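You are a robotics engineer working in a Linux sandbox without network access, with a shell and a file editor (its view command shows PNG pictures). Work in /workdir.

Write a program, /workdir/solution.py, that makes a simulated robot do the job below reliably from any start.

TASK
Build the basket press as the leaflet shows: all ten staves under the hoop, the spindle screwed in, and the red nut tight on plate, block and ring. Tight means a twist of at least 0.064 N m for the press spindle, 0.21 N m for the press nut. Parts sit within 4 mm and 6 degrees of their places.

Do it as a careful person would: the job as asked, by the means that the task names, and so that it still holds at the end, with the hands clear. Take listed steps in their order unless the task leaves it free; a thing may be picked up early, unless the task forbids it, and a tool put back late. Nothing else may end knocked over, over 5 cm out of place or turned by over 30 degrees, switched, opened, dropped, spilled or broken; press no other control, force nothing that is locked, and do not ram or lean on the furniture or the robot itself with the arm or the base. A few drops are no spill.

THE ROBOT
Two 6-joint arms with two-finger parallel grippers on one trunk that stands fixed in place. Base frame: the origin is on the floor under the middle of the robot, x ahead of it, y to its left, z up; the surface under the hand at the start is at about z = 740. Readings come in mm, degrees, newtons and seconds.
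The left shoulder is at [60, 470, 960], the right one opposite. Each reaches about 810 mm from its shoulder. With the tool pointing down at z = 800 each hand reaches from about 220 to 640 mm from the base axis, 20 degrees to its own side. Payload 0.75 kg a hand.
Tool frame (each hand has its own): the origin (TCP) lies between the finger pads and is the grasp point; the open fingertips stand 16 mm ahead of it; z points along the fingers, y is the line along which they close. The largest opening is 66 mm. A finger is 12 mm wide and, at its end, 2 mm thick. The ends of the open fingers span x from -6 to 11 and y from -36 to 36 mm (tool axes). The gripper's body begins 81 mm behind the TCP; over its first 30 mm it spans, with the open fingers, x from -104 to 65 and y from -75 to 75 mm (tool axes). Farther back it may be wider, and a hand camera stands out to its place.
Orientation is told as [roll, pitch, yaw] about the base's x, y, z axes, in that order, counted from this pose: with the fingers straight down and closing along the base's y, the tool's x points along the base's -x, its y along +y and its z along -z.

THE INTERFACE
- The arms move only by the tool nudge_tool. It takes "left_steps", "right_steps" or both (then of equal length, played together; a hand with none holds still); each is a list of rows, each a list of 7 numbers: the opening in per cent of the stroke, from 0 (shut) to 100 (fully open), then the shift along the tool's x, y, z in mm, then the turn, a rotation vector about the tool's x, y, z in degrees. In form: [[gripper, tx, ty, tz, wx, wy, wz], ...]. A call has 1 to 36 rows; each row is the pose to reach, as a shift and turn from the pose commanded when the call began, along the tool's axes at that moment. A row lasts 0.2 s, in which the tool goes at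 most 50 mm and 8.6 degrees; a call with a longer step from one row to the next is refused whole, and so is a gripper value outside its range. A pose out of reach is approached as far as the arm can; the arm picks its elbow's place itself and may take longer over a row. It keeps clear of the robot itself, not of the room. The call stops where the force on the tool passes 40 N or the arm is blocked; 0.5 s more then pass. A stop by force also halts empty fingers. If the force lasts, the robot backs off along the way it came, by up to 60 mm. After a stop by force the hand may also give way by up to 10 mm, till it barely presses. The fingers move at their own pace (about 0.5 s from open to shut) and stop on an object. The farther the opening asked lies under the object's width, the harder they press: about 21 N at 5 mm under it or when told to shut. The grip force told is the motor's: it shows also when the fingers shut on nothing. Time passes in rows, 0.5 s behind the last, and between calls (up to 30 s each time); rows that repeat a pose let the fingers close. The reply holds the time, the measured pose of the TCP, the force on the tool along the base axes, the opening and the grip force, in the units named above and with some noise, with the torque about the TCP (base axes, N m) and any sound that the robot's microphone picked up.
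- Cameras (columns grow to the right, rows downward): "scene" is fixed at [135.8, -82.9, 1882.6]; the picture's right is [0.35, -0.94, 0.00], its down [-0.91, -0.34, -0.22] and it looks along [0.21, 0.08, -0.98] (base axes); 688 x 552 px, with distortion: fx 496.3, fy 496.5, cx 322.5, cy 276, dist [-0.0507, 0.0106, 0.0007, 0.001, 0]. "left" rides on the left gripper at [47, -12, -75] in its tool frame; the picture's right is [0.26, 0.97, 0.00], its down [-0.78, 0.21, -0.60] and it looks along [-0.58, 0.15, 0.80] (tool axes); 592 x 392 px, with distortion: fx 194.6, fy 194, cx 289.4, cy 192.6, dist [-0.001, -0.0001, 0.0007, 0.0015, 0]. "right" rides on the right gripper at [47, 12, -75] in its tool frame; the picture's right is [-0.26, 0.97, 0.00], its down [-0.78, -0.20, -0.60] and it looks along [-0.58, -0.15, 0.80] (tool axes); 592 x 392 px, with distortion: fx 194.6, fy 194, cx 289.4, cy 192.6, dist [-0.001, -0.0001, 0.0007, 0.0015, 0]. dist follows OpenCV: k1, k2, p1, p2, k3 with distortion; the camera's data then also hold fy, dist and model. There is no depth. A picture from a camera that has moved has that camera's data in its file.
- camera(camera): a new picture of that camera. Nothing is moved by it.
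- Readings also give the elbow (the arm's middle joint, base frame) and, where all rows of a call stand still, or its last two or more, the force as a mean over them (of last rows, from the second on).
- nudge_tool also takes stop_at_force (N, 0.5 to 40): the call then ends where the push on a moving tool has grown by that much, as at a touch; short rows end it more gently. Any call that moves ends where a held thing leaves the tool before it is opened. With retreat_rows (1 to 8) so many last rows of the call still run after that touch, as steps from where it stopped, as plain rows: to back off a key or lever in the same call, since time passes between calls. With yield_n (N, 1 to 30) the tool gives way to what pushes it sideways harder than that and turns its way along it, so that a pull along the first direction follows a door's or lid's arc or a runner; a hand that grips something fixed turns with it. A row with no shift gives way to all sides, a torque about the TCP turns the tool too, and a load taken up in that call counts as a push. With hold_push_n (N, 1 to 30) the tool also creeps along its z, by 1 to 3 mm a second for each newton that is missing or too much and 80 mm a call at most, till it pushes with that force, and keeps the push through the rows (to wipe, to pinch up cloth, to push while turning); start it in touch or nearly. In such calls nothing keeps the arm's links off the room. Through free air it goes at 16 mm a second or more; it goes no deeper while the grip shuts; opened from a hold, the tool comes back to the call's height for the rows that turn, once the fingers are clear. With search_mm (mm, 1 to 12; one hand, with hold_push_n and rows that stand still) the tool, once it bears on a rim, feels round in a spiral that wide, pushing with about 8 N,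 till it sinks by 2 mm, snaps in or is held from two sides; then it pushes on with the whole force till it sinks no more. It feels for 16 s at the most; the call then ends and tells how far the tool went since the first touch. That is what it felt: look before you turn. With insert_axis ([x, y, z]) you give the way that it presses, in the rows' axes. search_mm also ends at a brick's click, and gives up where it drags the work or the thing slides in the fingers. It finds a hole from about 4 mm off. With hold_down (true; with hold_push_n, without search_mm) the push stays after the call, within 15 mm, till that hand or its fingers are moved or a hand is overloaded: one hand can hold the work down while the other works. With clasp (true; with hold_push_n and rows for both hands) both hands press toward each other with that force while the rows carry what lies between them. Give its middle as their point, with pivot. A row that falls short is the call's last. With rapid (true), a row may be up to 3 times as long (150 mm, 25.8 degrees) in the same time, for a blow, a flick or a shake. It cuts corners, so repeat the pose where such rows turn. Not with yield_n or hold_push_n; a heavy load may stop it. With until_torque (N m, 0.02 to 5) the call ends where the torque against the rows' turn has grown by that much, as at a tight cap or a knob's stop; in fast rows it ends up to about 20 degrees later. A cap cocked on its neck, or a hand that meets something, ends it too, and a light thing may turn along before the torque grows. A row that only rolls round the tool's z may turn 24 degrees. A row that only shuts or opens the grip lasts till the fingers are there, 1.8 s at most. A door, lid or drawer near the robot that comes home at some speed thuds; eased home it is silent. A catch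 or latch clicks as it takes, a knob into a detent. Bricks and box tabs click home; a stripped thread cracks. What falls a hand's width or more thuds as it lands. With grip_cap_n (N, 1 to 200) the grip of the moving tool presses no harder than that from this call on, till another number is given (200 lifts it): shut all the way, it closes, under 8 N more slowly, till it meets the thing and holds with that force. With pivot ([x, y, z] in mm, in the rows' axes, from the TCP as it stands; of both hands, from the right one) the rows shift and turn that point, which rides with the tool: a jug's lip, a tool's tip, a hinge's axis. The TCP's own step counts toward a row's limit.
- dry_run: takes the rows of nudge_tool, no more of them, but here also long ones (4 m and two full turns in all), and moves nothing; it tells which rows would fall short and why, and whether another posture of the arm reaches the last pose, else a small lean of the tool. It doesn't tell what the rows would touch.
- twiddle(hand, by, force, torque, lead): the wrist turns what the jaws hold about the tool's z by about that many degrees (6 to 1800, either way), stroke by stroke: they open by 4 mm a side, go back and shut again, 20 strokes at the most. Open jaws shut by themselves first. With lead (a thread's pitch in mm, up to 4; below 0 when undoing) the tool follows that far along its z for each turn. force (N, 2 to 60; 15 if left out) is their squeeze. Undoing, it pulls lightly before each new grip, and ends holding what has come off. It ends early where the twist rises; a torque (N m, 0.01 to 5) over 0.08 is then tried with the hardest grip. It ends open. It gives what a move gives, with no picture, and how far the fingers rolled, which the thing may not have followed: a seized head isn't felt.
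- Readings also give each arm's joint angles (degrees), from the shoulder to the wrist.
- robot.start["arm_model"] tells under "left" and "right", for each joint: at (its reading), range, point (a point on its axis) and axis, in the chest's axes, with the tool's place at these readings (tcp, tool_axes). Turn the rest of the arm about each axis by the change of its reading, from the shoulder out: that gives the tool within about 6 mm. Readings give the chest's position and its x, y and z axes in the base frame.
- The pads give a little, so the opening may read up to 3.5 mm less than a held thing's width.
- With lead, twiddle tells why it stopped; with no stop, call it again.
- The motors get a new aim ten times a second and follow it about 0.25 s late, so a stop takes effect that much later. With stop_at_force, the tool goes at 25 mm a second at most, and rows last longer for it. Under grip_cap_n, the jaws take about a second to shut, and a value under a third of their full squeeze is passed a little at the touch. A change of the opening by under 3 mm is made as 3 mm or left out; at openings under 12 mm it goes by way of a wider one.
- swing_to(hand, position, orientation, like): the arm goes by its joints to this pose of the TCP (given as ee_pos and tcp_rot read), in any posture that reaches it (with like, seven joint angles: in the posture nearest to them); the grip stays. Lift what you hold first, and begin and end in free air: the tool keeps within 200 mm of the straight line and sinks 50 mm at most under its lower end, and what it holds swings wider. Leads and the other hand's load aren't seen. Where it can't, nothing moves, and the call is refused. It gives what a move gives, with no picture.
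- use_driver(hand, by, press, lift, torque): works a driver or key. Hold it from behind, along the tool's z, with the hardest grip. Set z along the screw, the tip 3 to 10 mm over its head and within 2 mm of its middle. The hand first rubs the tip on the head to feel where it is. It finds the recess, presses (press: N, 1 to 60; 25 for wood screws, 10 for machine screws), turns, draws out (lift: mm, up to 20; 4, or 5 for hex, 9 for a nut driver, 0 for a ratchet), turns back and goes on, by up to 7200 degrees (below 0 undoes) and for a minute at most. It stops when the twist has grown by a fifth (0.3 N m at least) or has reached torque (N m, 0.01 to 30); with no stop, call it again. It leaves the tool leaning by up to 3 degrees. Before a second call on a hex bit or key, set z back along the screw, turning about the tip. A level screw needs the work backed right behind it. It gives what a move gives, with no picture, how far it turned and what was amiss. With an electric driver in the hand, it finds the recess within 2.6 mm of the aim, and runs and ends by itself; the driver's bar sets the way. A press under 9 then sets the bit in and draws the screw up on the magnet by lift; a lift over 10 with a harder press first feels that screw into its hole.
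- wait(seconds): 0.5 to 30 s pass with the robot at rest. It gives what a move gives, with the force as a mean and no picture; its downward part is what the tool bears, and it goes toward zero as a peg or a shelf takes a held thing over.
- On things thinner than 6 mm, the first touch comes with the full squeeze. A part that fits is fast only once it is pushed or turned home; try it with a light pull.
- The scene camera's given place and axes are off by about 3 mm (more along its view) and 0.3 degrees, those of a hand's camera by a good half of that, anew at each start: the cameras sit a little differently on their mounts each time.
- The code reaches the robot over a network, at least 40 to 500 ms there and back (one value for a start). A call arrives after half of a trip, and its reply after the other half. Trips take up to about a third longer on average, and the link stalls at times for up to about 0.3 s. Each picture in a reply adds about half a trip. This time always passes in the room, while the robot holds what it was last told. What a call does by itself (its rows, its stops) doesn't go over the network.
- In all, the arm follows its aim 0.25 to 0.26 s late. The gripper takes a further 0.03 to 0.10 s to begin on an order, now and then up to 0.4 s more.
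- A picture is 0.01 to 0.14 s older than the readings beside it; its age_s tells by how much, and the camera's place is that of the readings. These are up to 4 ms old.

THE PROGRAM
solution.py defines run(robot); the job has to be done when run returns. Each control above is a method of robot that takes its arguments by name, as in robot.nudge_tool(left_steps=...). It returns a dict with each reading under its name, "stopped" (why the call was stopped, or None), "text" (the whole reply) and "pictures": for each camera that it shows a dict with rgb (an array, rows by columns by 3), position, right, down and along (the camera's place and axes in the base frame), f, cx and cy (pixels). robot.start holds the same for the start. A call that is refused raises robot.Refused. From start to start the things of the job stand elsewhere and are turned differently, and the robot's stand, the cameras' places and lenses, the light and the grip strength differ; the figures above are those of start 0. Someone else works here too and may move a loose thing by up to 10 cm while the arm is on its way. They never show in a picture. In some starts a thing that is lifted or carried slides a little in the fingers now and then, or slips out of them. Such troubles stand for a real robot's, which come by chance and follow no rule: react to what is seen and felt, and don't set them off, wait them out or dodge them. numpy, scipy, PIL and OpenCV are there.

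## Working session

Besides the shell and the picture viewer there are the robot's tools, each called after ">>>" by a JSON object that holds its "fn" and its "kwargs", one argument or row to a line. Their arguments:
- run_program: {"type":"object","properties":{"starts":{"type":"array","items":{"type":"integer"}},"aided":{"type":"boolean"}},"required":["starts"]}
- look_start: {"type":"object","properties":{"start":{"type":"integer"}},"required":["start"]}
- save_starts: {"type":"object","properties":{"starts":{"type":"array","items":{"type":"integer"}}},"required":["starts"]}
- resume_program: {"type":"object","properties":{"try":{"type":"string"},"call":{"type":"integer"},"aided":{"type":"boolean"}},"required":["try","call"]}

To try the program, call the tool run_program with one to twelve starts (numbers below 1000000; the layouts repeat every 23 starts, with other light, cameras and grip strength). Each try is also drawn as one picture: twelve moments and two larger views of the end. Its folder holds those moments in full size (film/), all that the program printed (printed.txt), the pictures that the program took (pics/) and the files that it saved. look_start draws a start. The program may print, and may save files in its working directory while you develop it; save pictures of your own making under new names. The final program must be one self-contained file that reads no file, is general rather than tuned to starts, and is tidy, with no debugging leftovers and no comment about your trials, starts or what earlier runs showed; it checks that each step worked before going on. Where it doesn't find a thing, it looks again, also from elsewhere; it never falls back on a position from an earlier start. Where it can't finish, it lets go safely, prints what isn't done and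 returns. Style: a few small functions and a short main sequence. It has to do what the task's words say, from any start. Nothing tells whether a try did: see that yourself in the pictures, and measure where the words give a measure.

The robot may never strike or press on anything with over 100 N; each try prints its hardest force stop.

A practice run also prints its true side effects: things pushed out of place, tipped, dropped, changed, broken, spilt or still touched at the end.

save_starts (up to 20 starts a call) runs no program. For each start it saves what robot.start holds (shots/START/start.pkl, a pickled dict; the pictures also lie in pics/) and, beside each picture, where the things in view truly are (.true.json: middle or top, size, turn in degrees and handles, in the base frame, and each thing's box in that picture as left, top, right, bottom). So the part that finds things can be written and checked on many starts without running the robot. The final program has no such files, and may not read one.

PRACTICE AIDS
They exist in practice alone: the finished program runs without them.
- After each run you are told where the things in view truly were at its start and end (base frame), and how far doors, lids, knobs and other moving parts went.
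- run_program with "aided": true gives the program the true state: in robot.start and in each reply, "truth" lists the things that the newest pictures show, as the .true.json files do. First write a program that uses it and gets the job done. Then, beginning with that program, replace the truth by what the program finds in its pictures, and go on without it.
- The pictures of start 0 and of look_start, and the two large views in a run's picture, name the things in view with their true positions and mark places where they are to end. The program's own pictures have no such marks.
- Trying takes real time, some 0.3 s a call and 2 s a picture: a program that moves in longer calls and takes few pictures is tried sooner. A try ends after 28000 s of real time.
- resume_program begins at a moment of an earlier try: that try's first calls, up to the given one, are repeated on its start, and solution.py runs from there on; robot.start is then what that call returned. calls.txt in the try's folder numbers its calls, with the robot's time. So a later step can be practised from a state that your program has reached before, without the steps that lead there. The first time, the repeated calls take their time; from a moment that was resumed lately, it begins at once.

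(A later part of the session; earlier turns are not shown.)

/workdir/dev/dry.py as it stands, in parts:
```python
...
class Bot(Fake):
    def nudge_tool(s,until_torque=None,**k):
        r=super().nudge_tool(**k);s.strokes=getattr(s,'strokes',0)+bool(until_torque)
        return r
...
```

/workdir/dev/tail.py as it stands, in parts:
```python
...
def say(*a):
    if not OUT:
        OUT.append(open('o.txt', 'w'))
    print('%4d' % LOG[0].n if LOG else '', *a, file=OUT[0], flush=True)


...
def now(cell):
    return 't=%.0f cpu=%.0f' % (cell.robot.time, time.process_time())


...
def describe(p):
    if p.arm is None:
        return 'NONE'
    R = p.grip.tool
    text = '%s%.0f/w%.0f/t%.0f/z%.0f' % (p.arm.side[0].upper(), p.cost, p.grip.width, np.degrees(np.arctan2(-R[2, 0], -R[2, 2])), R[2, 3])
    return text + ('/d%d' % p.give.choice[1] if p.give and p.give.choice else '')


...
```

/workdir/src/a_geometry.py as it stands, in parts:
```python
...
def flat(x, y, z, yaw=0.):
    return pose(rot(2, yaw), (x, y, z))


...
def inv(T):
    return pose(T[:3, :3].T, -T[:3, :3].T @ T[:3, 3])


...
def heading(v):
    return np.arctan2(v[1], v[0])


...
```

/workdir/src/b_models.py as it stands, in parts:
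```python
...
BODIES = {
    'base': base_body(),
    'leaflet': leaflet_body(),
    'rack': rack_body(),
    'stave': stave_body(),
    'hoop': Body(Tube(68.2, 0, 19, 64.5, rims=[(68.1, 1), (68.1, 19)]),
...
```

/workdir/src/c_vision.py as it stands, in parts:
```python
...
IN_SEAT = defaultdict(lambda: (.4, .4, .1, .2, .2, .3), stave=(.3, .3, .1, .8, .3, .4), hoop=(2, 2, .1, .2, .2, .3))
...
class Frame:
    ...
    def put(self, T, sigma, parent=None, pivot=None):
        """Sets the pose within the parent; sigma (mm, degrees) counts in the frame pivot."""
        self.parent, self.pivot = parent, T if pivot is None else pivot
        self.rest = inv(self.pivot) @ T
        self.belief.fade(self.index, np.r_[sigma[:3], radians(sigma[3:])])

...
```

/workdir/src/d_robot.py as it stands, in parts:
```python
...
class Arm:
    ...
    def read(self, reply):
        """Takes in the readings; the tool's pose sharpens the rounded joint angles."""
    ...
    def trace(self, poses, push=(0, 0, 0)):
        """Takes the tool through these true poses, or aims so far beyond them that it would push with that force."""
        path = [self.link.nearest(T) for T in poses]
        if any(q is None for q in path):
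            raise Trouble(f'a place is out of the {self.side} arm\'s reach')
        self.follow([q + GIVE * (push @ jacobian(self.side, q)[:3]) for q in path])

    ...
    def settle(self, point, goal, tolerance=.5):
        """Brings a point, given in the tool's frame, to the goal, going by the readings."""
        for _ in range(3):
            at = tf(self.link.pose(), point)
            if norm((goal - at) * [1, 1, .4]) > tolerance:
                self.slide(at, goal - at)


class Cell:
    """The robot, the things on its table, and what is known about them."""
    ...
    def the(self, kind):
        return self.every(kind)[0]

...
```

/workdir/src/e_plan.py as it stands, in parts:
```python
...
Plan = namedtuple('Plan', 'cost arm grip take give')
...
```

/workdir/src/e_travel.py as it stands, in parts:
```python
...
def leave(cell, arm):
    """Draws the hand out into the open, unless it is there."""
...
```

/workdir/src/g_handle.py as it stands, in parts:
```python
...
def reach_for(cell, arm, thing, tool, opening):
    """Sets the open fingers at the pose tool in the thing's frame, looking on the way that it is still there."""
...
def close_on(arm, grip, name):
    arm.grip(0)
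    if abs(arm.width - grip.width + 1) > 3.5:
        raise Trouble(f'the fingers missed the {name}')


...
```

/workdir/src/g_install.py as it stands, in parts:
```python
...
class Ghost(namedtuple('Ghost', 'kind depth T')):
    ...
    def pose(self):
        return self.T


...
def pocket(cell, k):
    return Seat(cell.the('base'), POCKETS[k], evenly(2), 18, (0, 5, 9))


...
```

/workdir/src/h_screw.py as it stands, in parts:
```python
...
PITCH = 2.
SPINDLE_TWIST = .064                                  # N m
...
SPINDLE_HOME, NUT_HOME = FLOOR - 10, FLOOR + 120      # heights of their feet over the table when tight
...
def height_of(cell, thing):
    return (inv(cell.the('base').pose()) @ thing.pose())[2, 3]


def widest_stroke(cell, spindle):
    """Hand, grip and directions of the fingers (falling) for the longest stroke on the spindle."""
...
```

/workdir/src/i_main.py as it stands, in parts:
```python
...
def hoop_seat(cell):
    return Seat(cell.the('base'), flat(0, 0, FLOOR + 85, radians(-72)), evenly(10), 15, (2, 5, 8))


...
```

```bash
cd /workdir && cat src/d_robot.py; cat src/b_models.py
```

```text
# ---------------------------------------------------------------- the robot

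OPEN, EMPTY = 66., 1.2            # the widest opening, and one that holds nothing
GIVE = radians([.85, .4, .35, .75, .5, 0]) / 1000     # how far the joints yield to one N mm
STRETCH = 604.                    # the longest way from shoulder to wrist at which the elbow stays bent


class Trouble(Exception):
    """A step did not go as planned."""


def sag(side, q):
    """How far each joint hangs off its command, and the half width of its friction band around that."""
    middle = radians(gravity_load(side, q) * [0, .79, .52, 4.3, 3.3, 8])
    return middle, radians([.16, .27, .38, .18, .3, .18]) + [0, .5 * abs(middle[1]), 0, 0, 0, 0]


def within_reach(side, T):
    """The tool pose, drawn toward the shoulder as far as it takes to keep the elbow from snapping through."""
    out = tf(T, (0, 0, -HAND_LENGTH)) - SHOULDER[side]
    return shifted(T, min(STRETCH - norm(out), 0) * unit(out))


class Arm:
    """Commands one arm so that its soft joints come to rest at the readings that are wanted."""

    def __init__(self, cell, side):
        self.cell, self.side, self.held, self.opening = cell, side, None, OPEN
        start = cell.robot.start
        self.link = Linkage(cell.belief, side, np.zeros(6))
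        self.read(start)
        self.mount = inv(self.told(start)) @ camera_pose(start['pictures'][side])
        self.camera = Frame(cell.belief)
        self.camera.put(self.mount, (1, 1, 1.5, .12, .12, .12), self.link)
        self.guess_aim()

    @property
    def q(self):
        return self.link.q

    def told(self, reply):
        turn = Rotation.from_euler('xyz', reply[self.side + '_tcp_rot'], degrees=True)
        return pose(turn.as_matrix() @ DOWNWARD, reply[self.side + '_ee_pos'])

    def read(self, reply):
        """Takes in the readings; the tool's pose sharpens the rounded joint angles."""
        q = radians(np.delete(reply[self.side + '_joint angles'], 2)) * JOINT_SIGN[self.side]
        T, F = self.told(reply), fk(self.side, q)
        weight = np.r_[[1 / 130] * 3, 1, 1, 1]
        A, miss = jacobian(self.side, q) * weight[:, None], np.r_[T[:3, 3] - F[:3, 3], rotvec(T[:3, :3] @ F[:3, :3].T)]
        self.link.note(q + np.linalg.solve(A.T @ A + np.eye(6), A.T @ (miss * weight)))
        self.width, self.force = reply[self.side + '_gripper_width'], np.array(reply[self.side + '_contact_force'])
        self.torque = reply[self.side + '_wrist_torque']

    def guess_aim(self):
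        self.aim, self.play = self.q - sag(self.side, self.q)[0], np.zeros(6)

    def send(self, poses):
        """Commands these poses in turn."""
        poses = [within_reach(self.side, T) for T in poses]
        for i in range(0, len(poses), 36):
            rows = [inv(fk(self.side, self.aim)) @ T for T in poses[i:i + 36]]
            rows = [[self.opening / OPEN * 100, *T[:3, 3].tolist(), *np.degrees(rotvec(T[:3, :3])).round(5).tolist()]
                    for T in rows]
            reply = self.cell.nudge(self.side, rows)
            self.aim = ik(self.side, poses[i + len(rows) - 1])
            if reply['stopped'] or 'out of reach' in reply['text']:
                self.guess_aim()
            if self.held and self.width < EMPTY:
                raise Trouble(f'the {self.held.kind} slipped from the fingers')
            if reply['stopped']:
                raise Trouble(reply['stopped'])

    def grip(self, opening):
        self.opening = min(opening, OPEN)
        self.send([fk(self.side, self.aim)] * 3)

    def shift(self, by):
        """Shifts the command alone, to take back a push."""
        if norm(by) > 2:
            self.send([shifted(fk(self.side, self.aim), by)])

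    def follow(self, path):
        """Passes these joint readings, each joint led by its friction in the way that it moves."""
        before, play, poses = self.q, self.play, [fk(self.side, self.aim)]
        for last, q in zip([before, *path], path):
            middle, band = sag(self.side, q)
            play = np.clip(play + 10 * (q - last), -band, band)
            A, B = poses[-1], fk(self.side, q - middle + play)
            n = int(max(norm(B[:3, 3] - A[:3, 3]) / 45, norm(rotvec(A[:3, :3].T @ B[:3, :3])) / .14)) + 1
            poses += [blend(A, B, (i + 1) / n) for i in range(n)]
        self.send(poses[1:])
        self.play = np.where(abs(self.q - before) > .008, play, np.clip(self.aim + middle - self.q, -band, band))

    def trace(self, poses, push=(0, 0, 0)):
        """Takes the tool through these true poses, or aims so far beyond them that it would push with that force."""
        path = [self.link.nearest(T) for T in poses]
        if any(q is None for q in path):
            raise Trouble(f'a place is out of the {self.side} arm\'s reach')
        self.follow([q + GIVE * (push @ jacobian(self.side, q)[:3]) for q in path])

    def line(self, T, step=10):
        A = self.link.pose()
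        n = int(max(norm(T[:3, 3] - A[:3, 3]) / step, norm(rotvec(A[:3, :3].T @ T[:3, :3])) / .06)) + 1
        self.trace([blend(A, T, (i + 1) / n) for i in range(n)])

    def slide(self, point, shift):
        """Moves a point that rides with the hand by a small shift, without turning the command."""
        before, aim, play, rng = self.q, self.aim, self.play, np.random.default_rng(0)
        effect = jacobian(self.side, before, point)[:3]
        cause, band = np.linalg.inv(jacobian(self.side, aim))[:, :3], sag(self.side, before)[1]
        poses, gone = [fk(self.side, aim)], np.zeros(3)
        for move in np.linspace(gone, shift, int(norm(shift) / 3) + 3)[1:]:
            best = want = move - gone
            for spread in (6, 3, 1.5, .7, .3, .1):
                shifts = np.r_[[best, 0 * best], best + rng.normal(size=(300, 3)) * spread]
                led = shifts @ cause.T + play
                result = (led - np.clip(led, -band, band)) @ effect.T
                i = ((((result - want) * [1, 1, .4]) ** 2).sum(1) + .002 * ((shifts - want) ** 2).sum(1)).argmin()
                best = shifts[i]
            gone, play = gone + result[i], np.clip(led[i], -band, band)
            poses.append(shifted(poses[-1], best))
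        self.send(poses[1:])
        moved, led = self.q - before, self.aim - aim
        self.play = np.where((abs(moved) > .0015) & (moved * led > 0), np.sign(moved) * band,
                             np.clip(self.play + led - moved, -band, band))

    def settle(self, point, goal, tolerance=.5):
        """Brings a point, given in the tool's frame, to the goal, going by the readings."""
        for _ in range(3):
            at = tf(self.link.pose(), point)
            if norm((goal - at) * [1, 1, .4]) > tolerance:
                self.slide(at, goal - at)


class Cell:
    """The robot, the things on its table, and what is known about them."""

    def __init__(self, robot):
        self.robot, self.belief, self.things, self.fitted, self.fences = robot, Belief(), [], [], []
        self.arms = [Arm(self, side) for side in SHOULDER]
        self.overhead = Frame(self.belief)
        self.overhead.put(camera_pose(robot.start['pictures']['scene']), (2.5, 2.5, 5, .25, .25, .25))
        self.work, self.failed_grips, self.rng = None, [], np.random.default_rng(0)
        for kind in ('base', 'leaflet', 'rack', 'hoop', 'plate', 'nut', 'holder', 'block', 'ring'):
            self.add(kind)
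        for slot in SLOTS:
            self.add('stave', self.the('rack'), slot, 18)
        self.add('spindle', self.the('holder'), flat(0, 0, 6), 34)

    def other(self, arm):
        return self.arms[arm is self.arms[0]]

    def add(self, kind, parent=None, local=NOWHERE, depth=0.):
        """A new thing: far away until it is found, or in its place in a parent."""
        thing = Thing(self.belief, kind)
        thing.put(local, np.multiply(IN_SEAT[kind], .5), parent)
        thing.depth = depth
        self.things.append(thing)

    def every(self, kind):
        return [thing for thing in self.things if thing.kind == kind]

    def the(self, kind):
        return self.every(kind)[0]

    def kit(self, thing):
        return [thing] + [t for t in self.things if t.parent is thing]

    def standing(self):
        return [t for t in self.things if not isinstance(t.parent, Linkage)]

    def landmarks(self):
        return [t for t in self.standing() if t.kind != 'leaflet']

    def nudge(self, side, rows):
        try:
            reply = self.robot.nudge_tool(**{side + '_steps': rows})
        except self.robot.Refused as refusal:
            raise Trouble(f'a move was refused: {refusal}') from refusal
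        for arm in self.arms:
            arm.read(reply)
        return reply

    def view(self, arm=None, picture=None):
        """A new picture from that arm's camera, or from the scene camera."""
        if picture is None:
            name = arm.side if arm else 'scene'
            picture = self.robot.camera(camera=name)['pictures'][name]
            q = ik(arm.side, camera_pose(picture) @ inv(arm.mount)) if arm else None
            if q is not None and abs(q - arm.q).max() < .1:
                arm.link.note(q)
        stances = {each.link: (each.q, each.width) for each in self.arms}
        return View(picture, arm.camera if arm else self.overhead, self.things, stances)
# ---------------------------------------------------------------- the parts (origin: middle of the foot)

TABLE = 740.
FLOOR, COLLAR = 42., 60.          # heights above the table of the base's floor and of its pocket mouths
POCKETS = [flat(0, 0, 0, radians(a)) @ flat(56.6, 0, FLOOR, pi / 2) for a in range(0, 360, 36)]
SLOTS = [flat(x, y, 10) for y in (-40, 40) for x in (-84, -42, 0, 42, 84)]


def outline(xs, ys, z, T=np.eye(4)):
    corners = tf(T, [(xs[0], ys[0], z), (xs[1], ys[0], z), (xs[1], ys[1], z), (xs[0], ys[1], z)])
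    return [corners[[i - 1, i]] for i in range(4)]


def base_body():
    marks = outline((-85.5, -72.1), (-27.9, 27.9), FLOOR)
    for pocket in POCKETS:
        marks += outline((-15.07, 15.07), (-6.45, 6.45), COLLAR - FLOOR, pocket)
    return Body(Tube(92, 0, FLOOR, rims=[(5, FLOOR)], sides=False),
                Tube(100, 30, 58.5, 94.2, rims=[(100, 58.5), (94.2, 58.5)], sides=False),
                Tube(69, FLOOR, COLLAR, 47.5, rims=[], sides=False),
                Hull(list(product((-118, -90), (-5, 5), (33, 51))), marks),
                *[box((85, 110), (-13, 13), (0, 10), T=flat(0, 0, 0, radians(a))) for a in (0, 120, 240)])


def rack_body():
    dividers = [[(x + d, y - 5.8, 28), (x + d, y + 5.8, 28)]
                for x, d, y in product((-63, -21, 21, 63), (-6, 6), (-40, 40))]
    return Body(Hull(list(product((-112, 112), (-65, 65), (0, 9))), dividers), box((-112, 112), (-65, 65), (0, 10), 0),
                *[box((-107.5, 107.5), (y - 4.1, y + 4.1), (10, 28), 0) for y in (-50, -30, 30, 50)])


def stave_body():
    loops = [outline((-14 + d, 14 - d), (-5 + d, 5 - d), z) for d, z in ((2.3, 0), (.15, 2.8), (.15, 97.2), (2.3, 100))]
    uprights = [np.array([low[0], high[0]]) for low, high in zip(loops[1], loops[2])]
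    return Body(Hull(np.vstack(sum(loops, [])), sum(loops, uprights)))


def nut_body():
    across = pose(rot(1, pi / 2), (0, 0, 17.5))
    wings = [Tube(5, a, b, rims=[], T=across) for a, b in ((-40, -15), (15, 40))]
    balls = [Tube(7.3, a, b, rims=[], sides=False, T=across) for a, b in ((-53, -39), (39, 53))]
    return Body(Tube(15, 0, 26, 7, rims=[(14.7, .3), (15, 24.5), (13.6, 26), (7, 26)]), *wings, *balls)


def leaflet_body(left=208):
    face = np.array([(0, left, 0), (0, -208, 0), (145, -208, 265), (145, left, 265)])
    return Body(Hull(np.r_[face, face * (0, 1, 0) + (200, 0, 0)], [face[[i - 1, i]] for i in range(4)]))


BODIES = {
    'base': base_body(),
    'leaflet': leaflet_body(),
    'rack': rack_body(),
    'stave': stave_body(),
    'hoop': Body(Tube(68.2, 0, 19, 64.5, rims=[(68.1, 1), (68.1, 19)]),
                 Tube(68.2, 15, 19, 52.4, rims=[(52.4, 19)], sides=False)),
    'holder': Body(box((-31.5, 31.5), (-31.5, 31.5), (0, 6), 0),
                   Tube(19.5, 6, 40, 8.5, rims=[(19.5, 6), (19.5, 40), (8.5, 40)])),
    'spindle': Body(Tube(4, 0, 9, rims=[(4, 0)]), Tube(6.85, 9, 72, rims=[(6.85, 9)]), Tube(6.6, 72, 142, rims=[]),
                    Tube(5, 142, 146, rims=[(4.5, 146)], sides=False)),
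    'plate': Body(Tube(46, 0, 12, 7.5, rims=[(46, 0), (46, 12)]),
                  Tube(20.8, 12, 88, 7.5, rims=[(20.8, 12), (20.8, 86), (18.8, 88), (7.3, 88)])),
    'block': Body(Tube(26, 0, 22, 7.6, rims=[(25.6, .3), (25.4, 21.6), (8.3, 21.6)])),
    'ring': Body(Tube(18, 0, 10, 7.8, rims=[(17.8, .2), (17.6, 9.8), (9.8, 10), (7.8, 1)])),
    'nut': nut_body(),
}

# ---------------------------------------------------------------- the robot's shape

PAD, TIP = (-4, 10), 16           # the ends of the fingers along the tool's x and z
PADS = pose(p=(3, 0, 8))          # the middle of the patch that holds a part
FINGER = np.array([*product(PAD, (0, 2.5), [TIP + .5]), (21, 2, -38), (21, 19, -38),
                   *product((-23, 24), (2, 26), [-57])])
PALM = Body(box((-28, 28), (-78, 78), (-102, -69)), box((-109, -25), (-27, 27), (-135, -77)),
            box((25, 69), (-34, 34), (-108, -68)), box((-32, 32), (-40, 40), (-225, -100)))
FOREARM = Body(box((-32, 32), (-36, 36), (-20, 300)))
UPPER_ARM = Body(box((-35, 75), (-45, 45), (0, 330)))
STAND = Body(box((0, 178), (-600, 600), (TABLE, 838))), np.eye(4)


@lru_cache(None)
def fingers(opening):
    knuckle = np.array(list(product((-25, 29), (2, 27), (-70, -48))))
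    return Body(*[Hull((part + (0, opening / 2, 0)) * (1, s, 1)) for part in (FINGER, knuckle) for s in (1, -1)])


def arm_bodies(side, q, opening, tool=None):
    chain = frames(side, q)
    tool = chain[-1] if tool is None else tool
    return [(fingers(round(opening)), tool), (PALM, tool), (FOREARM, chain[2]), (UPPER_ARM, chain[1])]
```

```bash
cd /workdir && export OMP_NUM_THREADS=1 OPENBLAS_NUM_THREADS=1 && grep -n "stroke" runs/060_start134/o.txt | cut -c1-220 | tail -32; ls -d runs/027* runs/030* runs/031*; for r in runs/027* runs/030* runs/031*; do echo == $r; ls $r | grep -v ck | tr '\n' ' '; echo; tail -25 $r/printed.txt | cut -c1-250; done; cat dev/build.py
```

```text
486: 576 strokes left 100 L0/w13/t40/z137 t=1105 cpu=291
490: 589   stroke 4.22 12.8 [-3.4  1.6 -0.4] [0.03, -0.16, 0.05] 
491: 593   stroke 3.94 12.8 [-1.6  0.4 -0.6] [0.1, -0.07, 0.09] 
492: 597   stroke 3.67 12.6 [-2.6  1.   1. ] [0.06, -0.17, 0.04] 
493: 601   stroke 3.39 12.8 [-2.3  1.   0.7] [0.07, -0.17, 0.08] 
494: 605   stroke 3.11 12.6 [-2.6  1.6 -0.9] [-0.05, -0.17, 0.06] 
495: 609   stroke 2.83 12.8 [-1.7  1.4  0.2] [0.0, -0.28, 0.04] 
496: 613   stroke 2.56 12.8 [-2.2  1.6  0.3] [-0.04, -0.23, 0.04] 
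497: 617   stroke 2.28 12.8 [-4.2  3.5 -0.1] [-0.11, -0.17, 0.04] 
498: 621   stroke 2.00 12.8 [-2.9  1.5 -0.7] [-0.04, -0.23, 0.05] 
499: 625   stroke 1.72 12.8 [-1.9  0.2 -0.1] [-0.06, -0.12, 0.04] 
500: 629   stroke 1.44 12.8 [-2.   0.5 -0.1] [-0.08, -0.14, 0.06] 
501: 633   stroke 1.17 12.8 [-2.3  0.6  0. ] [-0.05, -0.22, 0.06] 
502: 637   stroke 0.89 12.8 [-1.8  1.1  0. ] [-0.05, -0.23, 0.02] 
503: 641   stroke 0.61 12.8 [-3.8  0.8 -0.3] [-0.05, -0.2, 0.02] 
504: 645   stroke 0.33 12.8 [-2.1 -0.1  0.8] [0.1, -0.11, 0.04] 
505: 649   stroke 0.06 12.8 [-3.3  2.9  0.2] [0.13, -0.06, 0.03] 
506: 653   stroke -0.22 12.6 [-4.4  2.1 -0.3] [-0.01, -0.14, 0.02] 
507: 657   stroke -0.50 12.6 [-3.4  1.7 -0.1] [0.02, -0.27, 0.07] 
508: 661   stroke -0.78 12.6 [-4.4  2.4 -1.3] [-0.04, 0.01, -0.01] 
509: 665   stroke -1.05 12.6 [-3.5  2.  -0.5] [0.0, -0.17, 0.02] 
510: 669   stroke -1.33 12.6 [-4.6  3.1 -0.5] [0.03, -0.03, 0.0] 
511: 673   stroke -1.61 12.6 [-3.3  1.9  0.7] [0.02, -0.22, 0.07] 
512: 677   stroke -1.89 12.6 [-3.1  2.4 -0.3] [0.03, -0.03, -0.05] 
runs/027_start0
runs/030_start0
runs/030_start1
runs/030_start17
runs/030_start8
runs/031_start0
runs/031_start1
runs/031_start17
runs/031_start21
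runs/031_start3
runs/031_start8
== runs/027_start0
calls.txt film film.png log.pkl o.txt pics printed.txt solution.py 
== runs/030_start0
calls.txt film film.png log.pkl o.txt pics printed.txt solution.py start.pkl 
Stopped: the left arm stopped: stopped (left hand): the force on the tool passed its limit at 40 N (the readings are from after the stop); the commanded pose is now the measured one.
Not done: the other five staves, the hoop, starting the spindle, screwing the spindle in, the plate, the block, the ring, starting the nut, tightening the nut
== runs/030_start1
calls.txt film film.png log.pkl o.txt pics printed.txt solution.py start.pkl 
Stopped: the stave does not go into its place.
Not done: the first five staves, the other five staves, the hoop, starting the spindle, screwing the spindle in, the plate, the block, the ring, starting the nut, tightening the nut
== runs/030_start17
calls.txt film film.png log.pkl o.txt pics printed.txt solution.py start.pkl 
Stopped: no free way for the left arm.
Not done: the other five staves, the hoop, starting the spindle, screwing the spindle in, the plate, the block, the ring, starting the nut, tightening the nut
== runs/030_start8
calls.txt film film.png log.pkl o.txt pics printed.txt solution.py start.pkl 
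Stopped: the stave does not go into its place.
Not done: the first five staves, the other five staves, the hoop, starting the spindle, screwing the spindle in, the plate, the block, the ring, starting the nut, tightening the nut
== runs/031_start0
calls.txt film film.png log.pkl o.txt pics printed.txt solution.py start.pkl 
Stopped: the spindle is not where it was.
Not done: screwing the spindle in, the plate, the block, the ring, starting the nut, tightening the nut
== runs/031_start1
calls.txt film film.png log.pkl o.txt pics printed.txt solution.py start.pkl 
Trying again: the left arm stopped: stopped in row 3 (left hand): the force on the tool passed its limit at 41 N (the readings are from after the stop); the commanded pose is now the measured one.
Trying again: the stave is not where it was.
Trying again: the hoop is not in its place.
Trying again: the hoop is not in its place.
Stopped: neither hand can bring the hoop to its place.
Not done: the hoop, starting the spindle, screwing the spindle in, the plate, the block, the ring, starting the nut, tightening the nut
== runs/031_start17
calls.txt film film.png log.pkl o.txt pics printed.txt solution.py start.pkl 
Trying again: the stave is not in its place.
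Trying again: the plate does not go into its place.
Trying again: a place is out of the left arm's reach.
Trying again: the plate does not go into its place.
Trying again: the plate is not in its place.
Trying again: the plate is not where it was.
Stopped: neither hand can bring the plate to its place.
Not done: the plate, the block, the ring, starting the nut, tightening the nut
== runs/031_start21
calls.txt film film.png log.pkl o.txt pics printed.txt solution.py start.pkl 
Trying again: the stave does not go into its place.
Trying again: the stave is not in its place.
Trying again: the hoop is not where it was.
Stopped: no room for the right hand.
Not done: screwing the spindle in, the plate, the block, the ring, starting the nut, tightening the nut
== runs/031_start3
calls.txt film film.png log.pkl o.txt pics printed.txt solution.py start.pkl 
Trying again: the stave is not in its place.
Trying again: the fingers missed the stave.
Trying again: the fingers missed the stave.
Trying again: the fingers missed the stave.
Trying again: the stave is not where it was.
Trying again: the stave is not where it was.
Trying again: the stave is not where it was.
Trying again: the stave is not where it was.
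Stopped: the stave is not in its place.
Not done: the first five staves, the other five staves, the hoop, starting the spindle, screwing the spindle in, the plate, the block, the ring, starting the nut, tightening the nut
== runs/031_start8
calls.txt film film.png log.pkl o.txt pics printed.txt solution.py start.pkl 
Trying again: the stave does not go into its place.
Stopped: neither hand can bring the stave to its place.
Not done: the first five staves, the other five staves, the hoop, starting the spindle, screwing the spindle in, the plate, the block, the ring, starting the nut, tightening the nut
"build.py [final | RUN CALL] ; env EXTRA=file appended"
import glob,sys,re,os
def source(final=False,resume=None):
    s='\n\n'.join(open(f).read() for f in sorted(glob.glob('/workdir/src/*.py')))
    if final: return ''.join(l for l in s.splitlines(True) if not l.rstrip().endswith('#dbg'))
    s+=open('/workdir/dev/tail.py').read().replace('RESUME = None','RESUME = %r'%(resume,))
    return s+('\n\n'+open(os.environ['EXTRA']).read() if os.environ.get('EXTRA') else '')
if __name__=='__main__':
    a=sys.argv[1:]
    s=source(a==['final'],(a[0],int(a[1])) if len(a)==2 else None);compile(s,'solution.py','exec')
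    open('/workdir/solution.py','w').write(s);print(len(s.splitlines()),'lines')
```

```bash
cd /workdir && cat src/i_main.py; cat dev/tail.py; grep -n "def close_on" -A16 src/g_handle.py
```

```text
# ---------------------------------------------------------------- the job

PATIENCE = 6                      # mishaps in a row after which a step is given up


def stave_order(cell, pockets):
    """The order that leaves most room for the last pockets, and leaves these to a hand that can fetch the staves."""
    staves = [t for t in cell.every('stave') if t not in cell.fitted]
    full = {k: t for k, t in product(pockets, staves) if pocket(cell, k).under(t)}
    loose = [t for t in staves if t not in full.values()]
    far = {arm: bool(loose) and choose(cell, loose, None, usable_grips(cell, loose, [arm]), [arm]).cost > 20
           for arm in cell.arms}
    order, left, bare = [], list(pockets), copy(cell)
    bare.things = [t for t in cell.things if t not in full.values()]

    def cost_as_last(k):
        bare.fences = cell.fences + [(BODIES['stave'], pocket(cell, j).pose()) for j in left if j != k]
        return 15 * (k in full) + min(choose(bare, [], pocket(cell, k), GRIPS['stave'], [arm]).cost
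                                      + far[arm] * (12 if order else 40) for arm in cell.arms)

    while left:
        order.insert(0, min(left, key=cost_as_last))
        left.remove(order[0])
    return order


def set_staves(cell, pockets):
    """Fills these pockets. After a mishap, staves may be moved from one of them to another to make room."""
    del cell.fitted[pockets[0]:]
    for k in stave_order(cell, pockets):
        say('POCKET', k, mark(cell))  #dbg
        install(cell, 'stave', pocket(cell, k))


def hoop_seat(cell):
    return Seat(cell.the('base'), flat(0, 0, FLOOR + 85, radians(-72)), evenly(10), 15, (2, 5, 8))


def centre_hoop(cell, limit):
    """The staves have play in their pockets; shifts the hoop to the middle if they lean."""
    hoop, seat = cell.the('hoop'), hoop_seat(cell)

    def unsettle():
        for thing in cell.fitted:
            thing.loosen(1)

    for _ in range(4):
        if norm(hoop.local()[:2, 3]) < limit:
            return
        _, arm, grip, take, _ = choose(cell, [hoop], None, GRIPS['hoop'], cell.arms)
        if arm is None:
            break
        reach_for(cell, arm, *take.choice, grip.spread)
        eyes = [arm] + post(cell, cell.other(arm), [hoop], [arm.q])
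        close_on(arm, grip, 'hoop')
        for _ in range(4):
            unsettle()
            sight(cell, eyes, seat.parent)
            miss = (seat.pose() - hoop.pose())[:3, 3] * (1, 1, 0)
            say('  centring', miss, arm.force, truth(cell, hoop))  #dbg
            if norm(miss) < 1:
                break
            arm.settle(np.zeros(3), arm.link.pose()[:3, 3] + .8 * miss)
        arm.grip(grip.spread)
        leave(cell, arm)
        unsettle()
        confirm(cell, hoop, seat, 0, eyes)
    if norm(hoop.local()[:2, 3]) > 4:
        print('The hoop may sit too far off the middle.')


def look_over(cell):
    """Looks at the finished press, and puts the hoop right if it has shifted."""
    base = cell.the('base')
    for thing in cell.fitted:
        thing.loosen(.5)
    if refit(inspect(cell, [cell.the('hoop'), base]), cell.kit(base), [arm.link for arm in cell.arms]) < SEEN - .1:
        raise Trouble('the press does not look as it should')
    say('  hoop', cell.the('hoop').local()[:3, 3], truth(cell, cell.the('hoop')))  #dbg
    centre_hoop(cell, 3)


STEPS = {
    'finding the parts': find_parts,
    'the first five staves': lambda cell: set_staves(cell, range(5)),
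    'the other five staves': lambda cell: set_staves(cell, range(5, 10)),
    'the hoop': lambda cell: install(cell, 'hoop', hoop_seat(cell)),
    'centring the hoop': lambda cell: centre_hoop(cell, 2.4),
    'starting the spindle': lambda cell: install(cell, 'spindle', axle_seat(cell, -1, 3.5, (0,), 30)),
    'screwing the spindle in': lambda cell: screw_spindle(cell, cell.the('spindle')),
    'the plate': lambda cell: install(cell, 'plate', axle_seat(cell, 0, 136, (3, 12, 20, 28, 36))),
    'the block': lambda cell: install(cell, 'block', axle_seat(cell, 88, 48, (3, 10, 18))),
    'the ring': lambda cell: install(cell, 'ring', axle_seat(cell, 110, 26, (3, 8))),
    'starting the nut': lambda cell: install(cell, 'nut', axle_seat(cell, 132.5, 3.5, (0,), 23)),
    'tightening the nut': lambda cell: screw_nut(cell, cell.the('nut')),
    'the last look': look_over,
}


def attempt(cell, step):
    """Does a step, going on with it after a mishap for as long as that gets anywhere. Returns whether it is done."""
    mishaps = []
    while mishaps.count(len(cell.fitted)) < PATIENCE:
        try:
            if not cell.__dict__.pop('mended', True): recover(cell)  #dbg
            if mishaps:
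                recover(cell)
            STEPS[step](cell)
            return True
        except Exception as trouble:              # a calculation without a result is a reason to look again, too
            print(f'Trouble with {step}: {trouble}.')
            isinstance(trouble, Trouble) or say(traceback.format_exc())  #dbg
            say('TROUBLE', trouble, mark(cell))  #dbg
            mishaps.append(len(cell.fitted))
    return False


def stand_down(cell):
    """Sets down what is still held and takes the hands away."""
    with suppress(Exception):
        free_hands(cell)
    for arm in cell.arms:
        with suppress(Exception):
            park(cell, arm)


def run(robot):
    cell, undone = Cell(robot), list(STEPS)
    cell, undone = resumed(cell, undone)  #dbg
    say('STEP', undone[0], mark(cell, undone))  #dbg
    while undone and attempt(cell, undone[0]):
        undone.pop(0)
        say('STEP', undone[:1], mark(cell, undone))  #dbg
    stand_down(cell)
    print('Not done: ' + ', '.join(undone) if undone else 'The press is built.')


# ================================================================ development only
import pickle, sys, types, time, os, traceback
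np.set_printoptions(suppress=True, linewidth=200, precision=1)
RESUME = None
OUT, LOG = [], []


def say(*a):
    if not OUT:
        OUT.append(open('o.txt', 'w'))
    print('%4d' % LOG[0].n if LOG else '', *a, file=OUT[0], flush=True)


def err(A, B):
    E = inv(B) @ A
    return np.r_[E[:3, 3], np.degrees(rotvec(E[:3, :3]))]


def now(cell):
    return 't=%.0f cpu=%.0f' % (cell.robot.time, time.process_time())


def truth(cell, thing):
    name = dict(ring='thrust', holder='spindle', rack='stave holder', stave='oak').get(thing.kind, thing.kind)
    c = tf(thing.pose(), thing.body.middle)
    found = [t for t in cell.robot.truth if name in t['name']]
    if not found:
        return ''
    t = min(found, key=lambda t: norm(t['centre'] - c))
    return 'TRUE %s yaw %.0f tilt %s (mine %s)' % (np.array(t['centre']), t['yaw'], t['tilt'], c - t['centre'])


def describe(p):
    if p.arm is None:
        return 'NONE'
    R = p.grip.tool
    text = '%s%.0f/w%.0f/t%.0f/z%.0f' % (p.arm.side[0].upper(), p.cost, p.grip.width, np.degrees(np.arctan2(-R[2, 0], -R[2, 2])), R[2, 3])
    return text + ('/d%d' % p.give.choice[1] if p.give and p.give.choice else '')


def register():
    module = sys.modules['prog'] = types.ModuleType('prog')
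    for k, v in list(globals().items()):
        if isinstance(v, type) and v.__module__.split('.')[0] not in ('scipy', 'numpy', 'itertools', 'functools', 'collections', 'contextlib'):
            v.__module__ = 'prog'
            setattr(module, k, v)


def mark(cell, undone=None):
    if undone is not None:
        cell.undone = undone
    robot, cell.robot = cell.robot, None
    register()
    pickle.dump(cell, open('ck%04d.pkl' % robot.n, 'wb'))
    cell.robot = robot
    robot.save()
    return now(cell)


def resumed(cell, undone):
    if RESUME:
        register()
        robot, cell = cell.robot, pickle.load(open('/workdir/runs/%s/ck%04d.pkl' % RESUME, 'rb'))
        cell.robot, robot.n, undone = robot, RESUME[1], cell.undone
        for thing in cell.things:
            thing.body = BODIES[thing.kind]
        for arm in cell.arms:
            if arm.held and not getattr(arm.held, 'grip', None):
                arm.held.grip = cell.failed_grips[-1]
        cell.mended = not cell.work
    return cell, undone


class Log:
    def __init__(s, robot):
        s.robot, s.start, s.Refused, s.n, s.time, s.truth = robot, dict(robot.start), robot.Refused, 0, 0, []
        if RESUME:
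            s.start = pickle.load(open('/workdir/runs/%s/start.pkl' % RESUME[0], 'rb'))
        pickle.dump(s.start, open('start.pkl', 'wb'))
        s.log = []

    def __getattr__(s, name):
        def call(**k):
            try:
                r = getattr(s.robot, name)(**k)
            except s.robot.Refused as e:
                s.log.append((s.n, name, k, {'refused': str(e)}))
                say('REFUSED', name, e)
                raise
            s.n += 1
            s.time, s.truth = r.get('time', s.time), r.get('truth') or s.truth
            for cam, p in r.get('pictures', {}).items():
                p['tag'] = (cam, s.n)
            s.log.append((s.n, name, k, {**r, 'pictures': {c: {**p, 'rgb': None} for c, p in r.get('pictures', {}).items()}}))
            odd = [l for l in r.get('text', '').split('\n') if l and not l.startswith(('left', 'right', 'time', 'chest', 'taken', 'stops so far'))]
            if odd or r.get('stopped'):
                say('  REPLY', name, r.get('stopped'), [l for l in odd if l != r.get('stopped')])
            return r
        return call

    def save(s):
        pickle.dump(s.log, open('log.pkl', 'wb'))


job = run


def run(robot):
    LOG[:] = [Log(robot)]
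    try:
        job(LOG[0])
    except Exception:
        say(traceback.format_exc())
        raise
    finally:
        say('END t=%.0f cpu=%.0f' % (LOG[0].time, time.process_time()))
        LOG[0].save()
71:def close_on(arm, grip, name):
72-    arm.grip(0)
73-    if abs(arm.width - grip.width + 1) > 3.5:
74-        raise Trouble(f'the fingers missed the {name}')
75-
76-
77-def pick(cell, arm, grip, thing, tool):
78-    """Takes the thing from where it stands, or from the other hand, with the tool at that pose in its frame."""
79-    other, support, doubt = cell.other(arm), thing.parent, 1 if thing.upright() else 3
80-    reach_for(cell, arm, thing, tool, grip.spread)
81-    miss = inv(arm.link.pose()) @ thing.pose() @ tool
82-    close_on(arm, grip, thing.kind)
83-    say('  gripped', arm.width, 'miss', miss[:3, 3], np.degrees(rotvec(miss[:3, :3])))  #dbg
84-    squared = twist([miss[0, 3], 0, miss[2, 3], 0, rotvec(miss[:3, :3])[1], 0])
85-    thing.put(squared @ inv(grip.tool), np.multiply(IN_HAND, doubt), arm.link, PADS)
86-    arm.held, thing.grip = thing, grip
87-    if other.held:
```

```bash
cd /workdir && export OMP_NUM_THREADS=1 OPENBLAS_NUM_THREADS=1 && cat > dev/x_twist.py <<'EOF'
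KW = {}


def nudge2(self, side, rows):
    reply = self.robot.nudge_tool(**{side + '_steps': rows}, **KW)
    for arm in self.arms:
        arm.read(reply)
    return reply


Cell.nudge = nudge2


def screw_spindle2(cell, spindle):
    arm, grip, angles = widest_stroke(cell, spindle)
    say('strokes', arm.side, len(angles) * 5 - 5, describe(Plan(0, arm, grip, None, None)), now(cell))
    base, middle, due = cell.the('base'), angles[len(angles) // 2], (height_of(cell, spindle) - SPINDLE_HOME) / PITCH
    angles, twists = np.linspace(angles[0], angles[-1], len(angles) // 3 + 1), []

    def tool(angle):
        return flat(*spindle.pose()[:3, 3], angle) @ grip.tool

    def direction():
        return middle + (heading((arm.link.pose() @ inv(grip.tool))[:, 0]) - middle + pi) % (2 * pi) - pi

    def stroke(limit):
        nonlocal due
        arm.trace([tool(angle) for angle in angles[::-1] if angle > direction()] or [tool(angles[0])])
        arm.settle(np.zeros(3), tool(angles[0])[:3, 3], 2.5)
        close_on(arm, grip, 'spindle')
        first, stop = direction(), ''
        if limit:
            KW['until_torque'] = limit
        try:
            arm.trace([tool(angle) for angle in angles[1:]])
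        except Trouble as t:
            stop = str(t)
        KW.clear()
        went = first - direction()
        due -= went / (2 * pi)
        spindle.put(flat(0, 0, SPINDLE_HOME + PITCH * max(due, 0)), IN_SEAT['spindle'], base)
        twists.append(arm.torque[2])
        say('  XS %.2f limit %.3f went %.0f' % (due, limit, np.degrees(went)), arm.width, arm.torque, 'STOP' if stop else '', stop[:0])
        arm.grip(grip.spread)

    reach_for(cell, arm, spindle, inv(spindle.pose()) @ tool(middle), grip.spread)
    n = 0
    while not twists or due > .5 or due > -1.7 and min(twists[-2:]) < np.median(twists) + SPINDLE_TWIST:
        stroke([.02, .03, .045, .064, .08][n % 5] if due > 1.2 else 0)
        n += 1
    say('LADDER')
    for limit in (.045, .064, .08, .1, .12, .15, .18, .22, .064, .1):
        stroke(limit)
    arm.trace([tool(angle) for angle in angles[::-1] if angle < middle] + [tool(middle)])
    leave(cell, arm)


def fence(cell):
    cell.fences += [(BODIES['stave'], pocket(cell, j).pose()) for j in range(10)] + [(BODIES['hoop'], hoop_seat(cell).pose())]


STEPS = {
    'finding the parts': find_parts,
    'fence': fence,
    'starting the spindle': STEPS['starting the spindle'],
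    'screwing the spindle in': lambda cell: screw_spindle2(cell, cell.the('spindle')),
}
EOF
EXTRA=dev/x_twist.py python3 dev/build.py; grep -n "fences" src/*.py
```

```text
2662 lines
src/d_robot.py:140:        self.robot, self.belief, self.things, self.fitted, self.fences = robot, Belief(), [], [], []
src/e_plan.py:19:    """What one arm has to keep clear of: things, fences, and the other arm as it stands or in the postures given."""
src/e_plan.py:24:        solids += [(b, T, 0) for b, T in [STAND, *cell.fences]]
src/f_fallen.py:96:    solids = [(t.body, t.pose()) for t in others] + cell.fences
src/f_survey.py:143:    cell.fences.append(UNSEEN)
src/f_survey.py:151:        cell.fences.pop()
src/f_survey.py:171:    cell.fences = [(NEXT_WORKPLACE, flat(0, base.pose()[1, 3], 0)), (leaflet_body(900), cell.the('leaflet').pose())]
src/g_shove.py:9:    solids += [(body, inv(T)) for body, T in [STAND, *cell.fences]]
src/i_main.py:17:        bare.fences = cell.fences + [(BODIES['stave'], pocket(cell, j).pose()) for j in left if j != k]
```

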